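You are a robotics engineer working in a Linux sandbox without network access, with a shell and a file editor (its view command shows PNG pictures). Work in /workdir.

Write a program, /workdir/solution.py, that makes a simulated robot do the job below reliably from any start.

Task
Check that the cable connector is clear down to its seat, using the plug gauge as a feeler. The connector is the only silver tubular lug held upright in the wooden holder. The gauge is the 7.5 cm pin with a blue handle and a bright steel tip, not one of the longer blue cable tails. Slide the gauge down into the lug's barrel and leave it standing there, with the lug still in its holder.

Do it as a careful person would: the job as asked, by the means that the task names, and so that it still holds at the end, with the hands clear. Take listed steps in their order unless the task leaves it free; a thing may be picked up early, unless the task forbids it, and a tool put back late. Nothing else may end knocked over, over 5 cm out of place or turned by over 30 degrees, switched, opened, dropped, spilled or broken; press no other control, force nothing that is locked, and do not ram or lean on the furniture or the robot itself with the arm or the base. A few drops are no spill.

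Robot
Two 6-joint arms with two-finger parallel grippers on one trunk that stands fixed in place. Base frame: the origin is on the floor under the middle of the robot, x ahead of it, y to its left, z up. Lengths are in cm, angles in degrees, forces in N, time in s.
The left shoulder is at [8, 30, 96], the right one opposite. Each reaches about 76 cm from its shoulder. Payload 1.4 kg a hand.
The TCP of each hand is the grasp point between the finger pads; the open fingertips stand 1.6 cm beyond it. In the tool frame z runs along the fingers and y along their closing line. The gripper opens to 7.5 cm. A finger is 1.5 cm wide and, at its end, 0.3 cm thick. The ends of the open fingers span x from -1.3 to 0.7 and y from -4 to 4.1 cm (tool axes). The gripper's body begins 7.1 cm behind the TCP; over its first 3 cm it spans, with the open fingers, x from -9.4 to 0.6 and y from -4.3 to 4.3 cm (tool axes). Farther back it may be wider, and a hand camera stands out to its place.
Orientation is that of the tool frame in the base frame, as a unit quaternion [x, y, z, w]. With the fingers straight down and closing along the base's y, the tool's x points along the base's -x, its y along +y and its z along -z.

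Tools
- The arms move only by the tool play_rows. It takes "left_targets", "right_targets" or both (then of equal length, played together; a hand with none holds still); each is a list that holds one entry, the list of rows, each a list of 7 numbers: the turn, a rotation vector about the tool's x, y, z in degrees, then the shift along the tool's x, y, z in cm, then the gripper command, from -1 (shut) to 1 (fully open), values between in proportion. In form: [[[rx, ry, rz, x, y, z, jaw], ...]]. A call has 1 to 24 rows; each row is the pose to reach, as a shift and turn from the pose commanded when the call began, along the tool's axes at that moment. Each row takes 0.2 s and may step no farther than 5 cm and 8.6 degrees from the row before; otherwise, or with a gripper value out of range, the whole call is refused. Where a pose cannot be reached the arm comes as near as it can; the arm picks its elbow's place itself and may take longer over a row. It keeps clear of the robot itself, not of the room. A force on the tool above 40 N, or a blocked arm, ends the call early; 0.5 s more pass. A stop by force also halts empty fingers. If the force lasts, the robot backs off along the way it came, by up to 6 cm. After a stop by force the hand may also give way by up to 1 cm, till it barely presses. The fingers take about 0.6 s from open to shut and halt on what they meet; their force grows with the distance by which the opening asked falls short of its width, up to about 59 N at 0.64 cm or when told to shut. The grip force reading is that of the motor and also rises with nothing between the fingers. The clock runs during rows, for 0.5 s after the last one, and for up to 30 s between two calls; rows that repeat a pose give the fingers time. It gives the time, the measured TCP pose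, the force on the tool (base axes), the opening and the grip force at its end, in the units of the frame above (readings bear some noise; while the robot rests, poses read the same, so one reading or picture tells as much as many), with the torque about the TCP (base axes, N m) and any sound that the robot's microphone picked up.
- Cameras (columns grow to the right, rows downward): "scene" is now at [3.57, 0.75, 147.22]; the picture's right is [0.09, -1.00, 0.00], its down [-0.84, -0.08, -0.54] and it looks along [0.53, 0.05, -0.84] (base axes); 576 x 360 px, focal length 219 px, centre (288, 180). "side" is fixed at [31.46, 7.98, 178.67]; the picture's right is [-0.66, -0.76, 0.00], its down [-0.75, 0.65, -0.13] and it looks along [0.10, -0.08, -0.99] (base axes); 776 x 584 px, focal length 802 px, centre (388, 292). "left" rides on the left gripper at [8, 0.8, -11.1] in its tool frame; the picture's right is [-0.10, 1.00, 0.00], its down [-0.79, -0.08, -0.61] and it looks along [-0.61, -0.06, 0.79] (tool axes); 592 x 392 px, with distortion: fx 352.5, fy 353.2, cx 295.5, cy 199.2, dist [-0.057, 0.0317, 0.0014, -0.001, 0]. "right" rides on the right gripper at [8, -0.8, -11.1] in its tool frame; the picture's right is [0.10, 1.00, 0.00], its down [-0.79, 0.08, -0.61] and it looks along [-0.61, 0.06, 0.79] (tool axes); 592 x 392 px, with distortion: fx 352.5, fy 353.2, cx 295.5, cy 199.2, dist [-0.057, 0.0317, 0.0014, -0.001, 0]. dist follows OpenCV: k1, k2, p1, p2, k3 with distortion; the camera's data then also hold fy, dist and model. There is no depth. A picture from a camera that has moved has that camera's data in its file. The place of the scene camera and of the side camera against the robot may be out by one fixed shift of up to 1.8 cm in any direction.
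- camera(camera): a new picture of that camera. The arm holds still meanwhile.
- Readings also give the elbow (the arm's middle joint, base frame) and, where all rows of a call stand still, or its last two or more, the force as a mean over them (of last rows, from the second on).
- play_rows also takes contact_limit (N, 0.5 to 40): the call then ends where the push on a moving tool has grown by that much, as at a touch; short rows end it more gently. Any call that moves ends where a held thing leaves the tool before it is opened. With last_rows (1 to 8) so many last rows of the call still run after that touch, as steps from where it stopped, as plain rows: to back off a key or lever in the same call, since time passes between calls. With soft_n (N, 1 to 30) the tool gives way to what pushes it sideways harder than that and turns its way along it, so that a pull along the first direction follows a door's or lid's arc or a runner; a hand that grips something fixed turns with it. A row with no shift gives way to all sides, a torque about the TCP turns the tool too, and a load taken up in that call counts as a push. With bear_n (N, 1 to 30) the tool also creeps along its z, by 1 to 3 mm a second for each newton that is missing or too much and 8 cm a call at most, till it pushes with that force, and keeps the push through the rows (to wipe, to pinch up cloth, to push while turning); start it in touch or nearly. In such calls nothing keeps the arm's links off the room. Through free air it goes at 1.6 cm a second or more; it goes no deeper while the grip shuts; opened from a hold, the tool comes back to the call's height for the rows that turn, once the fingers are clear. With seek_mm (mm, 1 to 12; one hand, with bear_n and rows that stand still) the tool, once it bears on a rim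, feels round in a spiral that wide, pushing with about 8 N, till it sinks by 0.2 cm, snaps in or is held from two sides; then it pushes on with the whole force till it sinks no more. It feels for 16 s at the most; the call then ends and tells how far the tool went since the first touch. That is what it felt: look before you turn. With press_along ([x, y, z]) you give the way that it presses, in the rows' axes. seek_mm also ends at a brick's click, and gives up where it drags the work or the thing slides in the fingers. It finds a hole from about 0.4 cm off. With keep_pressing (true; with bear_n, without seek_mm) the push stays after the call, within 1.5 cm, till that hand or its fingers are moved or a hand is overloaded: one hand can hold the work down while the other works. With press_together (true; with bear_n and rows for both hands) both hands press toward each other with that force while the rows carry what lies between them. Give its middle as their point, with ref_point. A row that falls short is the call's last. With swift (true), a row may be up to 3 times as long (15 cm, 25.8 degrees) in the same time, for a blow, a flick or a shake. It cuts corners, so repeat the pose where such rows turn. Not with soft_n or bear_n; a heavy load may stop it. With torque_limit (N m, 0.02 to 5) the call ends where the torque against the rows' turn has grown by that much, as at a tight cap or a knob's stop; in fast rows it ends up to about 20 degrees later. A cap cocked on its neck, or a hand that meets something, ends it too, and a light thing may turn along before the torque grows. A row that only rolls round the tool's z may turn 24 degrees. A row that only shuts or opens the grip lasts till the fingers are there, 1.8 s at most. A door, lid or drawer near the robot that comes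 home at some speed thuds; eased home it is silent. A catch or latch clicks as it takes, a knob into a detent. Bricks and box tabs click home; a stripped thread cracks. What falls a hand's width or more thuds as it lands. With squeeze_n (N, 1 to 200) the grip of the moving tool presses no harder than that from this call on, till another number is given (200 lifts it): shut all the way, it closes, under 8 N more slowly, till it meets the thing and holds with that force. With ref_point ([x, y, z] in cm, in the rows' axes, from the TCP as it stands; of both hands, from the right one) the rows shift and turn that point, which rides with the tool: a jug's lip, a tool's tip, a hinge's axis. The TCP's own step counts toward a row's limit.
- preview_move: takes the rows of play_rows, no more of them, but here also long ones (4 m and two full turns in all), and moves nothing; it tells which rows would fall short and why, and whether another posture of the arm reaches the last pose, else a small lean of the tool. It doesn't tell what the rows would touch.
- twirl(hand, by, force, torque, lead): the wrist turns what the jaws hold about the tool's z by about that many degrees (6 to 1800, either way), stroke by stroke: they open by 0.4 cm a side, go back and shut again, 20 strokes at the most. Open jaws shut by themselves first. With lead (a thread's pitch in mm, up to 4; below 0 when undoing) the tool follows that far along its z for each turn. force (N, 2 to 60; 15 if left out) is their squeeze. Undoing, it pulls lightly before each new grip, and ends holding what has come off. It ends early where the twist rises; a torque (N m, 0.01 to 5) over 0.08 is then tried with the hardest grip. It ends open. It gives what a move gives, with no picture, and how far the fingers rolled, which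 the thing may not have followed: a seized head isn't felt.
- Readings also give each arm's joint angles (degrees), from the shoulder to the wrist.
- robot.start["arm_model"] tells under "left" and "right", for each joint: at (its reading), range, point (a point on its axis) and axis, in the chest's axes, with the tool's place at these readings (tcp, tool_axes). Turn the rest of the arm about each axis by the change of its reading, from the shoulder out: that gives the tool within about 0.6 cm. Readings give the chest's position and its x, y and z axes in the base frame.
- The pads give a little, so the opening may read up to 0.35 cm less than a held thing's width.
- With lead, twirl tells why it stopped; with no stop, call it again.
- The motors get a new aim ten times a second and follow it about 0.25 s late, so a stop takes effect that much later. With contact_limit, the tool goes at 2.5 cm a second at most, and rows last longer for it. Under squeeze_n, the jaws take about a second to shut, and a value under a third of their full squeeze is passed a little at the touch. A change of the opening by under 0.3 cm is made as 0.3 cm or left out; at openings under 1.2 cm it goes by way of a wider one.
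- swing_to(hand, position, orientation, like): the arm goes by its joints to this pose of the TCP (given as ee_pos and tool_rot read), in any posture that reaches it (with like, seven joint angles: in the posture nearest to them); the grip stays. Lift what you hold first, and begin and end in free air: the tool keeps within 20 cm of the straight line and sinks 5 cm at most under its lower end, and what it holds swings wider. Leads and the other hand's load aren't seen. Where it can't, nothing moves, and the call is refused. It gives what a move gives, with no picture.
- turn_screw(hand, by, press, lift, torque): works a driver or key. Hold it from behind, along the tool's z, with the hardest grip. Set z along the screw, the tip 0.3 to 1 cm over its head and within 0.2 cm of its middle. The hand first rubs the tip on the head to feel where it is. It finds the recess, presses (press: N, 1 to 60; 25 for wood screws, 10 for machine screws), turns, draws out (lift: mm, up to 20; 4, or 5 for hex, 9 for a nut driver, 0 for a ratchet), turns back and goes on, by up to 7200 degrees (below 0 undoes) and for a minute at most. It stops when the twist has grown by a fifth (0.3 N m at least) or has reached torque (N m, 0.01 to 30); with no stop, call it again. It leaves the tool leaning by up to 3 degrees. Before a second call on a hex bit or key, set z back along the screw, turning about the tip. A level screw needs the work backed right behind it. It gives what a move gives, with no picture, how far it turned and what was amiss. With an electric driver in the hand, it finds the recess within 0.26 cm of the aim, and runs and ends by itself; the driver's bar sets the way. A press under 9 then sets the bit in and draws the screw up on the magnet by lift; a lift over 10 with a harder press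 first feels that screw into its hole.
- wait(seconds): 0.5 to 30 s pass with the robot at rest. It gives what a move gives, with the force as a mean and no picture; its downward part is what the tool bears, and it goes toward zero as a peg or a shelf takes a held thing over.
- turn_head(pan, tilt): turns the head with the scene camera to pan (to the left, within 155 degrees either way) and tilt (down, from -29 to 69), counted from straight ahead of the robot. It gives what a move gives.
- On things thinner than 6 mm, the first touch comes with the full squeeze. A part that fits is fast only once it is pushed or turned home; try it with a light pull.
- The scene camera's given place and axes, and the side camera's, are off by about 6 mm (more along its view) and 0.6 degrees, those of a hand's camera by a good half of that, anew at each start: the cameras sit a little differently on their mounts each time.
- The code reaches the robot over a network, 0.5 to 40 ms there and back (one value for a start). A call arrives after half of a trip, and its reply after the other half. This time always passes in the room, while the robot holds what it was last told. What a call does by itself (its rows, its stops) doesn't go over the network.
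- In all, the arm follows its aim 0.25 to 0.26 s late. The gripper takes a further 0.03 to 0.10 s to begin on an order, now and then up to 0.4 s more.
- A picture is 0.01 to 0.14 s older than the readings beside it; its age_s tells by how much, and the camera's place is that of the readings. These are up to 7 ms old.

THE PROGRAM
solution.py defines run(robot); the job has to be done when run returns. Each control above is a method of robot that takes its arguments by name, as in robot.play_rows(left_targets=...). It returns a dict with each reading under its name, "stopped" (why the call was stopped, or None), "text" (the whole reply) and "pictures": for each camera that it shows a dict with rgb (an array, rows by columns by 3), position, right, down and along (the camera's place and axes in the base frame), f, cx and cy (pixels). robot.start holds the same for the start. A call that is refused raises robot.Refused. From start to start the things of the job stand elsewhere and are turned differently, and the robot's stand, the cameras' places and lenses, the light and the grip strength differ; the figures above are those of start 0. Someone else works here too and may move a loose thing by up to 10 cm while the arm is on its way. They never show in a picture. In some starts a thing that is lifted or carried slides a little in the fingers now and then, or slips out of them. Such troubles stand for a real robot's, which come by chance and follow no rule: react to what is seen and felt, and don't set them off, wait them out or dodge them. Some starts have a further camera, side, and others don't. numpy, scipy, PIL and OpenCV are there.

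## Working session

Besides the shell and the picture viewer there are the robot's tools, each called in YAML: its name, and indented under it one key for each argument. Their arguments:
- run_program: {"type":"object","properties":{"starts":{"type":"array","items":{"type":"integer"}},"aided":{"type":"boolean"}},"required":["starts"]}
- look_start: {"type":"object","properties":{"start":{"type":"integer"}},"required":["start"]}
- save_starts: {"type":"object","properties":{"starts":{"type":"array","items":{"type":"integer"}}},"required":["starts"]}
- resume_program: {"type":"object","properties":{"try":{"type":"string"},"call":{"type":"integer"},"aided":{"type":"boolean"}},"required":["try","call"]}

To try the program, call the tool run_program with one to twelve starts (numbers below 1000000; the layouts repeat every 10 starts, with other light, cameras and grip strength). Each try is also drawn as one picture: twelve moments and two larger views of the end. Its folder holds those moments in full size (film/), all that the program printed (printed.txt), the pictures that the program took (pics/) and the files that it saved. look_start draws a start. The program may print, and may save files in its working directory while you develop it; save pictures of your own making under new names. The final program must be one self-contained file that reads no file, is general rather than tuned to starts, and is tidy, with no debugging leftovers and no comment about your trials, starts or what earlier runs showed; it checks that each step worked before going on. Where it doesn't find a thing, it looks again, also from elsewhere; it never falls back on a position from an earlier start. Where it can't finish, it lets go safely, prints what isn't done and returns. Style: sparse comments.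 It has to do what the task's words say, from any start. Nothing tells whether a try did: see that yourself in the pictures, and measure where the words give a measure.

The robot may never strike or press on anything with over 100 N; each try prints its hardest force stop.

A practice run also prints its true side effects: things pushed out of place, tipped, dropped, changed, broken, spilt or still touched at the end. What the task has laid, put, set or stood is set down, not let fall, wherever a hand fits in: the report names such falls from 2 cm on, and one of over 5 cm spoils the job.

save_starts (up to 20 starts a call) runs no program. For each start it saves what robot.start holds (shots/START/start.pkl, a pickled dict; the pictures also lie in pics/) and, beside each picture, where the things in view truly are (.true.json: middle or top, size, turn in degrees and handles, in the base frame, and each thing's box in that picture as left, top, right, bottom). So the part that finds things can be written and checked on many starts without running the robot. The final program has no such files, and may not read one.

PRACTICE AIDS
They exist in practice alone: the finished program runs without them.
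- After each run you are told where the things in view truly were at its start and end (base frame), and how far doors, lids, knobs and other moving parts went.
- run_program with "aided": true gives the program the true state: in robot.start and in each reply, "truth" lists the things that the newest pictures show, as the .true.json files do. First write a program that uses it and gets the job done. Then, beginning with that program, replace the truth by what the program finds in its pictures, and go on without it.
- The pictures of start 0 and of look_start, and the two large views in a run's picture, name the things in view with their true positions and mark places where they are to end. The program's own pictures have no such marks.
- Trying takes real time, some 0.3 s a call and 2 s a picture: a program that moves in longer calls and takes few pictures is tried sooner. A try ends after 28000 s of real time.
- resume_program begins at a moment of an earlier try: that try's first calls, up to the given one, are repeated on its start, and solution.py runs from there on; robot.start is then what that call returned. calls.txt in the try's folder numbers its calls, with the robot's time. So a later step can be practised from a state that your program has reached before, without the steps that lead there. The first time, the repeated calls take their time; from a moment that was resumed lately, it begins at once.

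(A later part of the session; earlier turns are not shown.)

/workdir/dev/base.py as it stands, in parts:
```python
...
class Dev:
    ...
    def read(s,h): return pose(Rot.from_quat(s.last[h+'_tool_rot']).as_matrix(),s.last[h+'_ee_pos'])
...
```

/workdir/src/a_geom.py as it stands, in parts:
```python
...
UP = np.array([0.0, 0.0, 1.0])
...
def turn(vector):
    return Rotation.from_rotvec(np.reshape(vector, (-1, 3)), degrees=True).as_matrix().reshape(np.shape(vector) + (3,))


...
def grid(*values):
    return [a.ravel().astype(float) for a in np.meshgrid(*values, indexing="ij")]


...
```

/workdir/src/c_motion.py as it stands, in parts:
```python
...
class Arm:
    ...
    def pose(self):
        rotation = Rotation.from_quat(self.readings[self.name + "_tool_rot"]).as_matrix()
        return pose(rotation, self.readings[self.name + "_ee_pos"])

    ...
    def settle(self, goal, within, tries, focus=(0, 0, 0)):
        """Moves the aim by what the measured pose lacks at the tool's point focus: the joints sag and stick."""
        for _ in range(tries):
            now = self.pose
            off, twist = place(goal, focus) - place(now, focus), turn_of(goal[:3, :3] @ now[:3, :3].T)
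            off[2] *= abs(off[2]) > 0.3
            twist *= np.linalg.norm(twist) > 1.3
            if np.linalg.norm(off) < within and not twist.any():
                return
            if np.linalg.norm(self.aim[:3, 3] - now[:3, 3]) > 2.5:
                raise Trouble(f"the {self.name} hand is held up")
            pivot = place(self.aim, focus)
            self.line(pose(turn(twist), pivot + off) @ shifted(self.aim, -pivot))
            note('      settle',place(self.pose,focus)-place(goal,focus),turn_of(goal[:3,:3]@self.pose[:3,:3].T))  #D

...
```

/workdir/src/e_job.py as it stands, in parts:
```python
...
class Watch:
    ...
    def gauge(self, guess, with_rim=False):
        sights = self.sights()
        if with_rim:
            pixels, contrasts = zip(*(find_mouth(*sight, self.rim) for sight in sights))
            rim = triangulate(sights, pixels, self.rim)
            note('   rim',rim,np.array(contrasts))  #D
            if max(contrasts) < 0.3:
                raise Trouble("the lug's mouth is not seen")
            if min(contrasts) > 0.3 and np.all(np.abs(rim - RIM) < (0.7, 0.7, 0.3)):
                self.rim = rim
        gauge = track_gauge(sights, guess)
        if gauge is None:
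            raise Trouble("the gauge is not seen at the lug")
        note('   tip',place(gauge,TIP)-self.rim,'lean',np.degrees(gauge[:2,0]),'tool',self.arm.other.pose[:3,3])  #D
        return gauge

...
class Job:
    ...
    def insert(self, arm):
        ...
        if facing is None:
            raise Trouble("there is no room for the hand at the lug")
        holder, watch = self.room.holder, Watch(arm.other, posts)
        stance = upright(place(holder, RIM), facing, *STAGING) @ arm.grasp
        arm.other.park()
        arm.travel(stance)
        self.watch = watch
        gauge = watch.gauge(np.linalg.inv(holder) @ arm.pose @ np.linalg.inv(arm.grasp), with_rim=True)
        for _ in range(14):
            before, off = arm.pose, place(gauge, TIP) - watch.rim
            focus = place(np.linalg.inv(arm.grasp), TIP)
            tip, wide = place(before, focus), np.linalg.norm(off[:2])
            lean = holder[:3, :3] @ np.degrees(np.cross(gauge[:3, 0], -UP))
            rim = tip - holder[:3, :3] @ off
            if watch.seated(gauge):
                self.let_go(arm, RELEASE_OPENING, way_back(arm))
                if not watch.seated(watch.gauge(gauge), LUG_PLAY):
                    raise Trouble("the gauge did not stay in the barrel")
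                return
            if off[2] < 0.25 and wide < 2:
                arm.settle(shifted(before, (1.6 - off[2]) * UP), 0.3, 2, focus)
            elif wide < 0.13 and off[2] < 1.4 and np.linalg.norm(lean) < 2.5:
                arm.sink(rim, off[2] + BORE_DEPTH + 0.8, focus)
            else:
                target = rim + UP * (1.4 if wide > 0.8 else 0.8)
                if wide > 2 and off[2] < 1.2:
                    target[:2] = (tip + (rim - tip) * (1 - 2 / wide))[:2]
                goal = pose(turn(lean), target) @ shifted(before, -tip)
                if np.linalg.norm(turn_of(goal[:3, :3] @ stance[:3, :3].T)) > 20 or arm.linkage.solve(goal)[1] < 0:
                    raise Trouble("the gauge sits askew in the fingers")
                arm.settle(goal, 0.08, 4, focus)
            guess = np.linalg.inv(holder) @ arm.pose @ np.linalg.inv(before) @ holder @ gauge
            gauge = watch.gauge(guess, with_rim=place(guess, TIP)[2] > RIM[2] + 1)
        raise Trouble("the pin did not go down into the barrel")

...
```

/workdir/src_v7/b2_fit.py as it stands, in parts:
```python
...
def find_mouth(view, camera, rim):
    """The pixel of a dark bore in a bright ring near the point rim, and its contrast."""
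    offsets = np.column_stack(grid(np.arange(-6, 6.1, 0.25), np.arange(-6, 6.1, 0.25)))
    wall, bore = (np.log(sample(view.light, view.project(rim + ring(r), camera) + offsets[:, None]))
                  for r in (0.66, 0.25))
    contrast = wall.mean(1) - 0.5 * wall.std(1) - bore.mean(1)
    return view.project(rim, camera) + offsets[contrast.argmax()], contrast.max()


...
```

```bash
cd /workdir; for i in 33 37 38; do echo == $i; awk '/   insertion/{buf=""} {buf=buf"\n"$0} END{print buf}' runs/009_start$i/notes.txt | grep -vE "support|watch off|track" | head -62 | cut -c1-100; done
```

```text
== 33

   insertion left 9.74 -60.0 1.83 [10. 70.] [26. 26.] [32. 29.] [2.26 2.37] [1.26 2.11]
   rim [2.96 0.05 7.69] [1.4  1.81]
   tip [4.6  1.78 1.73] lean [ 1.14 -1.97] tool [ 43.98 -20.93  99.97]
      settle [-0.14  0.17 -0.46] [-0.08 -0.17  0.26]
      settle [ 0.03 -0.06  0.09] [-0.13 -0.22  0.08]
   rim [ 3.   -0.01  7.69] [1.56 1.55]
   tip [-0.11 -0.06  1.46] lean [1.1  0.02] tool [ 46.   -25.5   99.75]
      settle [ 0.11 -0.12  0.49] [-0.94  0.08  0.07]
      settle [-0.09  0.05 -0.48] [-1.42 -0.3   0.18]
      settle [-0.03  0.   -0.69] [-0.68 -0.44 -0.01]
      settle [-0.07  0.11 -0.8 ] [-1.   -0.63 -0.14]
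   tip [ 0.06  0.19 -0.05] lean [0.51 0.63] tool [ 45.93 -25.29  98.32]
      settle [-0.06  0.02 -0.82] [-0.24 -0.42 -0.02]
      settle [ 0.11 -0.15  0.51] [ 0.14 -0.08 -0.02]
   rim [2.98 0.05 7.71] [1.99 1.44]
   tip [-0.17  0.02  2.17] lean [0.55 0.39] tool [ 46.06 -25.44 100.51]
      settle [-0.05  0.04  0.27] [-0.75 -0.54 -0.11]
   rim [3.01 0.01 7.68] [1.55 1.87]
   tip [0.01 0.17 1.04] lean [0.61 1.14] tool [ 46.04 -25.24  99.4 ]
      settle [-0.13  0.02  0.23] [-0.49 -1.12  0.1 ]
      settle [-0.12  0.05  0.24] [-0.61 -1.14  0.  ]
      settle [-0.08  0.05  0.26] [-0.49 -1.12  0.1 ]
      settle [ 0.1  -0.11  0.85] [-0.04 -0.83  0.17]
   rim [3.   0.03 7.7 ] [1.89 1.45]
   tip [-0.2  -0.03  1.66] lean [-0.5   0.93] tool [ 46.3  -25.29 100.05]
      settle [ 0.1  -0.21  0.43] [ 0.9  -0.69 -0.12]
      settle [ 0.    0.07 -0.49] [ 0.42 -1.07 -0.01]
      settle [-0.05  0.09 -0.52] [ 0.26 -1.17 -0.08]
      settle [ 0.1  -0.04  0.27] [ 0.5  -0.93 -0.  ]
   rim [3.   0.02 7.68] [1.43 1.86]
   tip [ 0.   -0.16  1.09] lean [-0.35  1.  ] tool [ 46.37 -25.15  99.47]
      settle [ 0.13 -0.01  0.33] [ 0.35 -1.   -0.  ]
      settle [0.   0.02 0.01] [ 0.27 -1.14 -0.01]
   tip [ 0.1  -0.1   0.82] lean [-0.32  0.93] tool [ 46.21 -25.13  99.19]
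      settle [ 0.04  0.05 -0.02] [ 0.22 -0.98  0.12]
   tip [ 0.13 -0.06  0.76] lean [-0.32  0.88] tool [ 46.14 -25.19  99.14]
      settle [-0.02  0.08 -0.05] [ 0.32 -0.88  0.  ]
      settle [-0.03  0.07 -0.06] [ 0.32 -0.88  0.  ]
   tip [ 0.11 -0.06  0.78] lean [0.   0.93] tool [ 46.04 -25.25  99.13]
      sink [0.06 0.04 0.85] [-0.1  -0.23  0.35] [0.8, 1.2, 0.0]
      sink [ 0.14 -0.1   1.01] [-0.18 -0.15 -0.14] [1.9, -0.6, 0.7]
      sink [0.01 0.01 0.48] [-0.16 -0.17  0.06] [0.9, -0.9, 0.9]
      sink [-0.05 -0.02  0.29] [-0.1  -0.16 -0.08] [1.8, -1.4, 1.8]
      sink [ 0.02 -0.09  0.32] [-0.11 -0.11 -0.43] [1.8, -0.5, 1.4]
      sink [-0.01 -0.07 -0.03] [-0.09 -0.08 -0.41] [-0.5, 2.6, 1.5]
      sink [-0.04  0.02 -0.34] [-0.06 -0.13 -0.43] [2.1, -1.3, 1.0]
      sink [-0.01 -0.02 -0.49] [-0.05 -0.11 -0.61] [-0.5, 1.3, 2.4]
      sink [-0.04  0.03 -0.69] [-0.01 -0.15 -0.74] [0.5, 0.5, 2.9]
      sink [ 0.03 -0.04 -1.14] [-0.06 -0.09 -0.62] [-0.6, 0.7, 2.1]
      sink [-0.03 -0.   -1.31] [-0.01 -0.11 -0.78] [0.2, -0.3, 2.2]
      sink [ 0.03 -0.04 -1.58] [-0.05 -0.08 -0.84] [0.1, -0.1, 1.3]
      sink [-0.06  0.11 -2.22] [ 0.02 -0.19 -0.53] [0.6, -0.5, 1.6]
      sink [-0.06  0.07 -2.58] [ 0.05 -0.21 -0.5 ] [-0.7, 0.9, 1.3]
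      sink [-0.02 -0.02 -2.91] [ 0.05 -0.16 -0.5 ] [-0.6, 0.4, 1.1]
      sink [ 0.   -0.09 -2.98] [ 0.05 -0.1  -0.76] [3.1, -4.9, 1.8]
      sink [ 0.07 -0.01 -3.19] [-0.01 -0.13 -0.87] [0.1, -0.5, 1.7]
      sink [ 0.13 -0.11 -3.23] [-0.09 -0.06 -1.15] [-3.3, 5.4, 2.4]
      sink [ 0.22 -0.24 -3.22] [-0.23  0.09 -1.48] [0.3, 0.1, 2.0]
   tip [-0.28 -0.31 -3.05] lean [-2.75 -1.92] tool [ 46.05 -25.43  95.12]
   tip [-0.08 -0.15 -3.13] lean [17.33 -0.3 ] tool [ 43.3  -20.81  94.95]
== 37

   insertion left 9.02 -70.0 1.43 [10. 80.] [20. 26.] [29. 29.] [2.45 2.32] [2.45 2.11]
   rim [ 3.08 -0.15  7.64] [0.64 1.5 ]
   tip [4.1  1.73 2.45] lean [-1.82 -0.69] tool [50.54 -2.51 99.56]
      settle [-0.11  0.21 -0.09] [ 0.66 -0.34  0.39]
      settle [ 0.06 -0.01 -0.01] [ 0.77 -0.23  0.53]
   rim [ 3.08 -0.21  7.65] [1.47 0.76]
   tip [ 0.09 -0.17  1.27] lean [-2.    2.04] tool [52.43 -6.73 98.54]
      settle [ 0.17 -0.06 -0.22] [-0.25 -0.3  -0.45]
      settle [ 0.12 -0.05 -0.27] [-0.3  -0.38 -0.41]
      settle [ 0.01 -0.   -0.44] [-0.4  -0.51 -0.43]
      settle [-0.07  0.04 -0.54] [-0.63 -0.84 -0.43]
   tip [0.24 0.05 0.11] lean [1.95 0.9 ] tool [52.06 -7.05 97.57]
      settle [-0.32  0.11 -0.9 ] [-0.4  -0.73  0.06]
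      settle [ 0.06 -0.11  0.34] [-0.27 -0.39 -0.05]
   rim [ 3.06 -0.12  7.65] [1.38 0.8 ]
   tip [-0.07  0.07  2.12] lean [ 0.46 -0.25] tool [52.16 -7.2  99.46]
      settle [ 0.13 -0.02  1.18] [-0.1   0.92 -0.11]
      settle [ 0.07 -0.08  0.55] [ 0.18  1.31 -0.06]
      settle [-0.08  0.04 -0.09] [-0.2   0.49 -0.13]
      settle [-0.06  0.04 -0.29] [-0.22  0.19 -0.14]
   tip [0.05 0.11 0.62] lean [ 3.33 -0.83] tool [52.18 -7.07 97.86]
      settle [ 0.3  -0.11  0.28] [-0.09  0.56  0.23]
      settle [-0.11 -0.09 -0.3 ] [-0.24  0.05  0.26]
      settle [-0.01  0.11 -0.38] [-0.34 -0.08  0.25]
      settle [-0.05  0.07 -0.34] [-0.34 -0.08  0.25]
   tip [0.02 0.01 0.37] lean [-0.74  1.58] tool [52.34 -6.74 97.66]
      sink [ 0.04 -0.02  0.43] [ 0.02  0.06 -0.12] [1.5, 0.4, 1.7]
      sink [0.   0.01 0.26] [ 0.04  0.05 -0.28] [-0.3, 0.0, 1.7]
      sink [ 0.07 -0.12  0.28] [-0.    0.15 -0.63] [-0.1, -0.5, 2.1]
      sink [ 0.1  -0.09 -0.  ] [-0.01  0.11 -0.67] [1.8, -1.0, 1.7]
      sink [ 0.04 -0.02 -0.41] [-0.03  0.1  -0.6 ] [3.1, -1.9, 1.4]
      sink [-0.07 -0.01 -0.77] [ 0.06  0.11 -0.57] [-0.2, -0.1, 1.7]
      sink [ 0.01  0.01 -1.12] [ 0.01  0.1  -0.55] [-0.8, -0.2, 1.6]
      sink [ 0.11 -0.01 -1.4 ] [-0.1   0.12 -0.6 ] [-0.1, -0.6, 1.7]
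      sink [ 0.01 -0.   -1.8 ] [-0.06  0.11 -0.53] [4.1, -2.0, 1.7]
      sink [ 0.03  0.   -2.02] [-0.08  0.09 -0.63] [-0.7, 0.5, 3.2]
      sink [-0.05  0.01 -2.38] [-0.02  0.1  -0.61] [0.3, -1.1, 1.9]
      sink [ 0.02  0.01 -2.77] [-0.07  0.08 -0.55] [-0.5, 0.5, 2.6]
      sink [-0.02  0.03 -3.03] [-0.04  0.07 -0.62] [0.2, -0.8, 0.4]
      sink [ 0.12 -0.04 -3.1 ] [-0.13  0.1  -0.87] [1.0, -0.6, 3.1]
      sink [ 0.21 -0.13 -3.09] [-0.24  0.18 -1.2 ] [-0.2, -0.7, 1.4]
      sink [ 0.24 -0.21 -3.15] [-0.25  0.24 -1.47] [-0.4, 0.9, 2.4]
   tip [-0.34 -0.28 -3.14] lean [-2.91 -0.42] tool [52.44 -6.83 94.14]
   tip [-0.1  -0.18 -3.17] lean [-1.38  3.6 ] tool [50.73 -1.79 94.31]
== 38

   insertion left 9.96 -90.0 1.83 [ 0. 70.] [20. 20.] [29. 32.] [2.94 2.08] [1.16 3.7 ]
   rim [ 3.   -0.05  7.67] [0.74 0.9 ]
   tip [5.59 0.16 3.17] lean [-3.27 -6.41] tool [46.92  9.6  99.14]
      settle [-0.17 -0.12  0.35] [0.96 0.4  0.47]
      settle [-0.1  -0.08 -0.01] [0.95 0.08 0.3 ]
      settle [ 0.1  -0.04 -0.16] [0.88 0.15 0.26]
      settle [ 0.08 -0.04 -0.15] [0.88 0.15 0.26]
   rim [ 3.02 -0.06  7.67] [0.94 0.72]
   tip [-0.54  0.08  1.22] lean [-2.45  0.58] tool [47.78  3.74 97.21]
      settle [-0.07 -0.04  0.04] [0.2  0.05 0.18]
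   tip [ 0.18 -0.16  0.69] lean [ 0.1 -0.6] tool [47.77  4.05 96.88]
      settle [ 0.12  0.13 -0.12] [-0.1  0.6  0. ]
      settle [ 0.06  0.03 -0.13] [-0.09  0.69  0.13]
   tip [ 0.05 -0.13  0.71] lean [ 0.29 -0.48] tool [47.66  3.86 96.85]
      settle [-0.01  0.   -0.23] [-0.4   0.37 -0.01]
   tip [ 0.05 -0.    0.58] lean [ 0.67 -0.65] tool [47.51  3.77 96.63]
      sink [0.02 0.06 0.43] [ 0.02 -0.11 -0.06] [3.3, 1.6, 0.1]
      sink [-0.02  0.05  0.19] [ 0.06 -0.14 -0.15] [4.4, 1.0, 1.2]
      sink [ 0.03 -0.04  0.09] [ 0.04 -0.07 -0.38] [1.5, 1.9, 0.8]
      sink [ 0.21 -0.11  0.01] [-0.1  -0.02 -0.63] [2.4, 0.1, 1.1]
      sink [ 0.2  -0.29 -0.06] [-0.19  0.17 -0.89] [2.2, 0.5, 3.2]
   tip [-0.58 -0.01  0.  ] lean [-3.33 -1.03] tool [47.55  3.54 96.  ]
      settle [-0.62  0.29 -1.29] [-1.06 -2.18 -0.12]
      settle [-0.08  0.14 -0.18] [-0.64 -0.59 -0.26]
   rim [ 3.04 -0.04  7.7 ] [0.82 0.86]
   tip [-0.26 -0.02  1.36] lean [ 1.13 -1.55] tool [47.53  3.62 97.44]
      settle [ 0.2  -0.24  0.85] [-0.09  1.64  0.07]
      settle [ 0.21 -0.02  0.59] [ 0.41  0.8  -0.17]
      settle [-0.02  0.07  0.01] [ 0.49  0.61 -0.03]
   tip [-0.07  0.16  0.72] lean [-2.1   0.19] tool [47.58  4.11 96.83]
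      settle [-0.24  0.1  -0.35] [ 0.56 -0.6  -0.23]
      settle [0.17 0.   0.19] [ 0.67 -0.26 -0.17]
      settle [ 0.13 -0.08  0.19] [ 0.68 -0.17 -0.04]
      settle [ 0.03 -0.02  0.07] [ 0.63 -0.35 -0.01]
   tip [ 0.13 -0.18  0.83] lean [-0.21 -0.08] tool [47.78  4.02 96.97]
      settle [ 0.04  0.06 -0.07] [ 0.26 -0.01  0.16]
   tip [ 0.09 -0.1   0.65] lean [-0.02 -0.15] tool [47.62  3.95 96.84]
      settle [-0.09 -0.   -0.38] [-0.01 -0.07  0.25]
      settle [-0.14 -0.03 -0.38] [-0.01 -0.29  0.21]
      settle [ 0.03 -0.01  0.02] [-0.02 -0.16  0.12]
   tip [-0.05  0.09  0.84] lean [0.15 0.63] tool [47.59  3.83 97.04]
      sink [-0.06 -0.02  0.83] [ 0.14 -0.05  0.23] [-4.1, 0.1, -1.7]
      sink [-0.02 -0.07  0.85] [ 0.16 -0.   -0.12] [1.3, 0.7, 0.3]
      sink [ 0.05 -0.07  0.8 ] [ 0.12  0.04 -0.4 ] [1.6, 0.3, 1.1]
      sink [ 0.09 -0.09  0.67] [ 0.1   0.06 -0.6 ] [5.2, 1.3, 1.2]
      sink [0.04 0.04 0.32] [ 0.1  -0.01 -0.59] [2.8, 0.0, 1.7]
      sink [-0.06 -0.04 -0.01] [ 0.17  0.05 -0.59] [0.2, 0.2, 3.2]
      sink [ 0.04  0.02 -0.26] [ 0.13  0.01 -0.67] [0.6, 1.3, 2.0]
      sink [ 0.03  0.04 -0.73] [ 0.1  -0.03 -0.53] [3.1, -0.2, 1.8]
      sink [-0.04  0.04 -1.06] [ 0.15 -0.04 -0.53] [0.7, 0.8, 1.1]
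      sink [ 0.06 -0.05 -1.34] [ 0.09  0.02 -0.58] [-0.1, 1.1, 1.5]
      sink [ 0.   -0.03 -1.65] [ 0.11  0.03 -0.6 ] [0.6, 0.2, 1.9]
      sink [ 0.05 -0.02 -2.01] [ 0.05  0.04 -0.57] [0.3, -0.1, 1.3]
      sink [-0.    0.03 -2.34] [ 0.07  0.01 -0.57] [0.2, 0.9, 2.3]
      sink [-0.01 -0.   -2.62] [ 0.09  0.01 -0.62] [-0.1, 0.7, 1.5]
      sink [-0.03 -0.01 -2.96] [ 0.12  0.03 -0.61] [0.0, 0.6, 2.0]
      sink [ 0.09  0.05 -3.26] [ 0.02 -0.03 -0.64] [-0.5, 0.0, 2.3]
      sink [ 0.13 -0.15 -3.27] [-0.02  0.12 -0.96] [1.4, 0.4, 2.7]
      sink [ 0.21 -0.21 -3.31] [-0.15  0.23 -1.25] [1.5, 0.1, 2.9]
      sink [ 0.27 -0.28 -3.33] [-0.18  0.27 -1.56] [0.2, 0.2, 4.1]
   tip [-0.49 -0.17 -3.08] lean [-1.15 -1.97] tool [47.78  3.72 92.89]
```

```bash
cd /workdir; python - <<'E'
def rep(a,b,n=1):
    global s
    assert s.count(a)>=1,a
    s=s.replace(a,b,n)
s=open('src/c_motion.py').read()
rep("            off[2] *= abs(off[2]) > 0.3\n","            off[2] -= np.clip(off[2], -0.35, 0.35)\n")
open('src/c_motion.py','w').write(s)
s=open('src/e_job.py').read()
rep("for _ in range(14):","for _ in range(30):")
rep("            lean = holder[:3, :3] @ np.degrees(np.cross(gauge[:3, 0], -UP))\n",
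    "            lean = holder[:3, :3] @ np.degrees(np.cross(gauge[:3, 0], -UP))\n            askew = np.linalg.norm(lean)\n")
rep("elif wide < 0.13 and off[2] < 1.4 and np.linalg.norm(lean) < 2.5:","elif wide < 0.1 + 0.12 * off[2] and off[2] < 1.4 and askew < 3.5:")
rep("(1.4 if wide > 0.8 else 0.8)","(1.4 if wide > 0.8 else 0.9)")
rep("goal = pose(turn(lean), target)","goal = pose(turn(lean * (askew > 2.5) * (1 - 0.8 / max(askew, 1))), target)")
rep("(0.7, 0.7, 0.3)","(1.1, 0.7, 0.3)")
open('src/e_job.py','w').write(s)
s=open('src/b2_fit.py').read()
rep("grid(np.arange(-6, 6.1, 0.25), np.arange(-6, 6.1, 0.25))","grid(np.arange(-11, 11.1, 0.25), np.arange(-7, 7.1, 0.25))")
open('src/b2_fit.py','w').write(s)
E
sh dev/build.sh
cat > dev/sum.py <<'E'
import sys,glob,re
for d in sorted(glob.glob(f'/workdir/runs/{sys.argv[1]}_start*'),key=lambda d:int(d.split('start')[-1])):
    N=open(d+'/notes.txt').read().split('\n')
    g=lambda p:[n for n in N if n.startswith(p)]
    print(d.split('start')[-1],'picks',[n.split()[1] for n in g('   width')],'looks',len(g('   tip')),'first',re.sub(' +',' ',g('  gauge')[0].split('{')[0][7:]) if g('  gauge') else None,'| stage',re.sub(' +',' ',g('   tip')[0].split('tool')[0][6:]) if g('   tip') else None,[n[8:70] for n in g('TROUBLE')],len(g('    no route')))
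E
python dev/sum.py 009
```

```text
30 picks ['1.04', '0.94'] looks 6 first  [49.7 12.73 84.58] -155.96  | stage  [4.68 0.25 1.37] lean [0.36 8.25]  [] 0
31 picks ['0.94', '1.04'] looks 4 first  [50.56 18.2 84.59] 89.64  | stage  [5.82 0.39 2.52] lean [0.93 3.55]  [] 0
32 picks ['1.04', '1.06'] looks 6 first  [54.22 18.84 84.59] 126.66  | stage  [5.26 0.04 2.04] lean [ 0.38 -0.06]  [] 0
33 picks ['1.04', '1.07'] looks 12 first  [46.96 2.15 84.59] 137.96  | stage  [4.6 1.78 1.73] lean [ 1.14 -1.97]  [] 0
34 picks ['0.93', '1.1'] looks 4 first  [50.67 0.26 84.58] -143.91  | stage  [4.47 2.8 1.33] lean [ 5.08 -1.27]  [] 0
35 picks ['1.03', '0.95'] looks 5 first  [45.5 -2.81 84.59] -96.96  | stage  [-4.48 -0.36 1.6 ] lean [ 1.15 -0.2 ]  [] 0
36 picks ['1.02', '1.05'] looks 6 first  [43.62 3.89 84.58] 103.25  | stage  [4.39 3.6 0.17] lean [4.68 0.67]  [] 0
37 picks ['1.04', '1.04'] looks 8 first  [47.01 16.12 84.59] -25.06  | stage  [4.1 1.73 2.45] lean [-1.82 -0.69]  [] 0
38 picks ['0.94'] looks 13 first  [40.71 24.22 84.59] -74.5  | stage  [5.59 0.16 3.17] lean [-3.27 -6.41]  [] 0
39 picks ['0.9', '1.04'] looks 5 first  [65.31 4.45 84.58] -179.6  | stage  [5.42 1.81 1.73] lean [-3.1 3.19]  [] 0
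```

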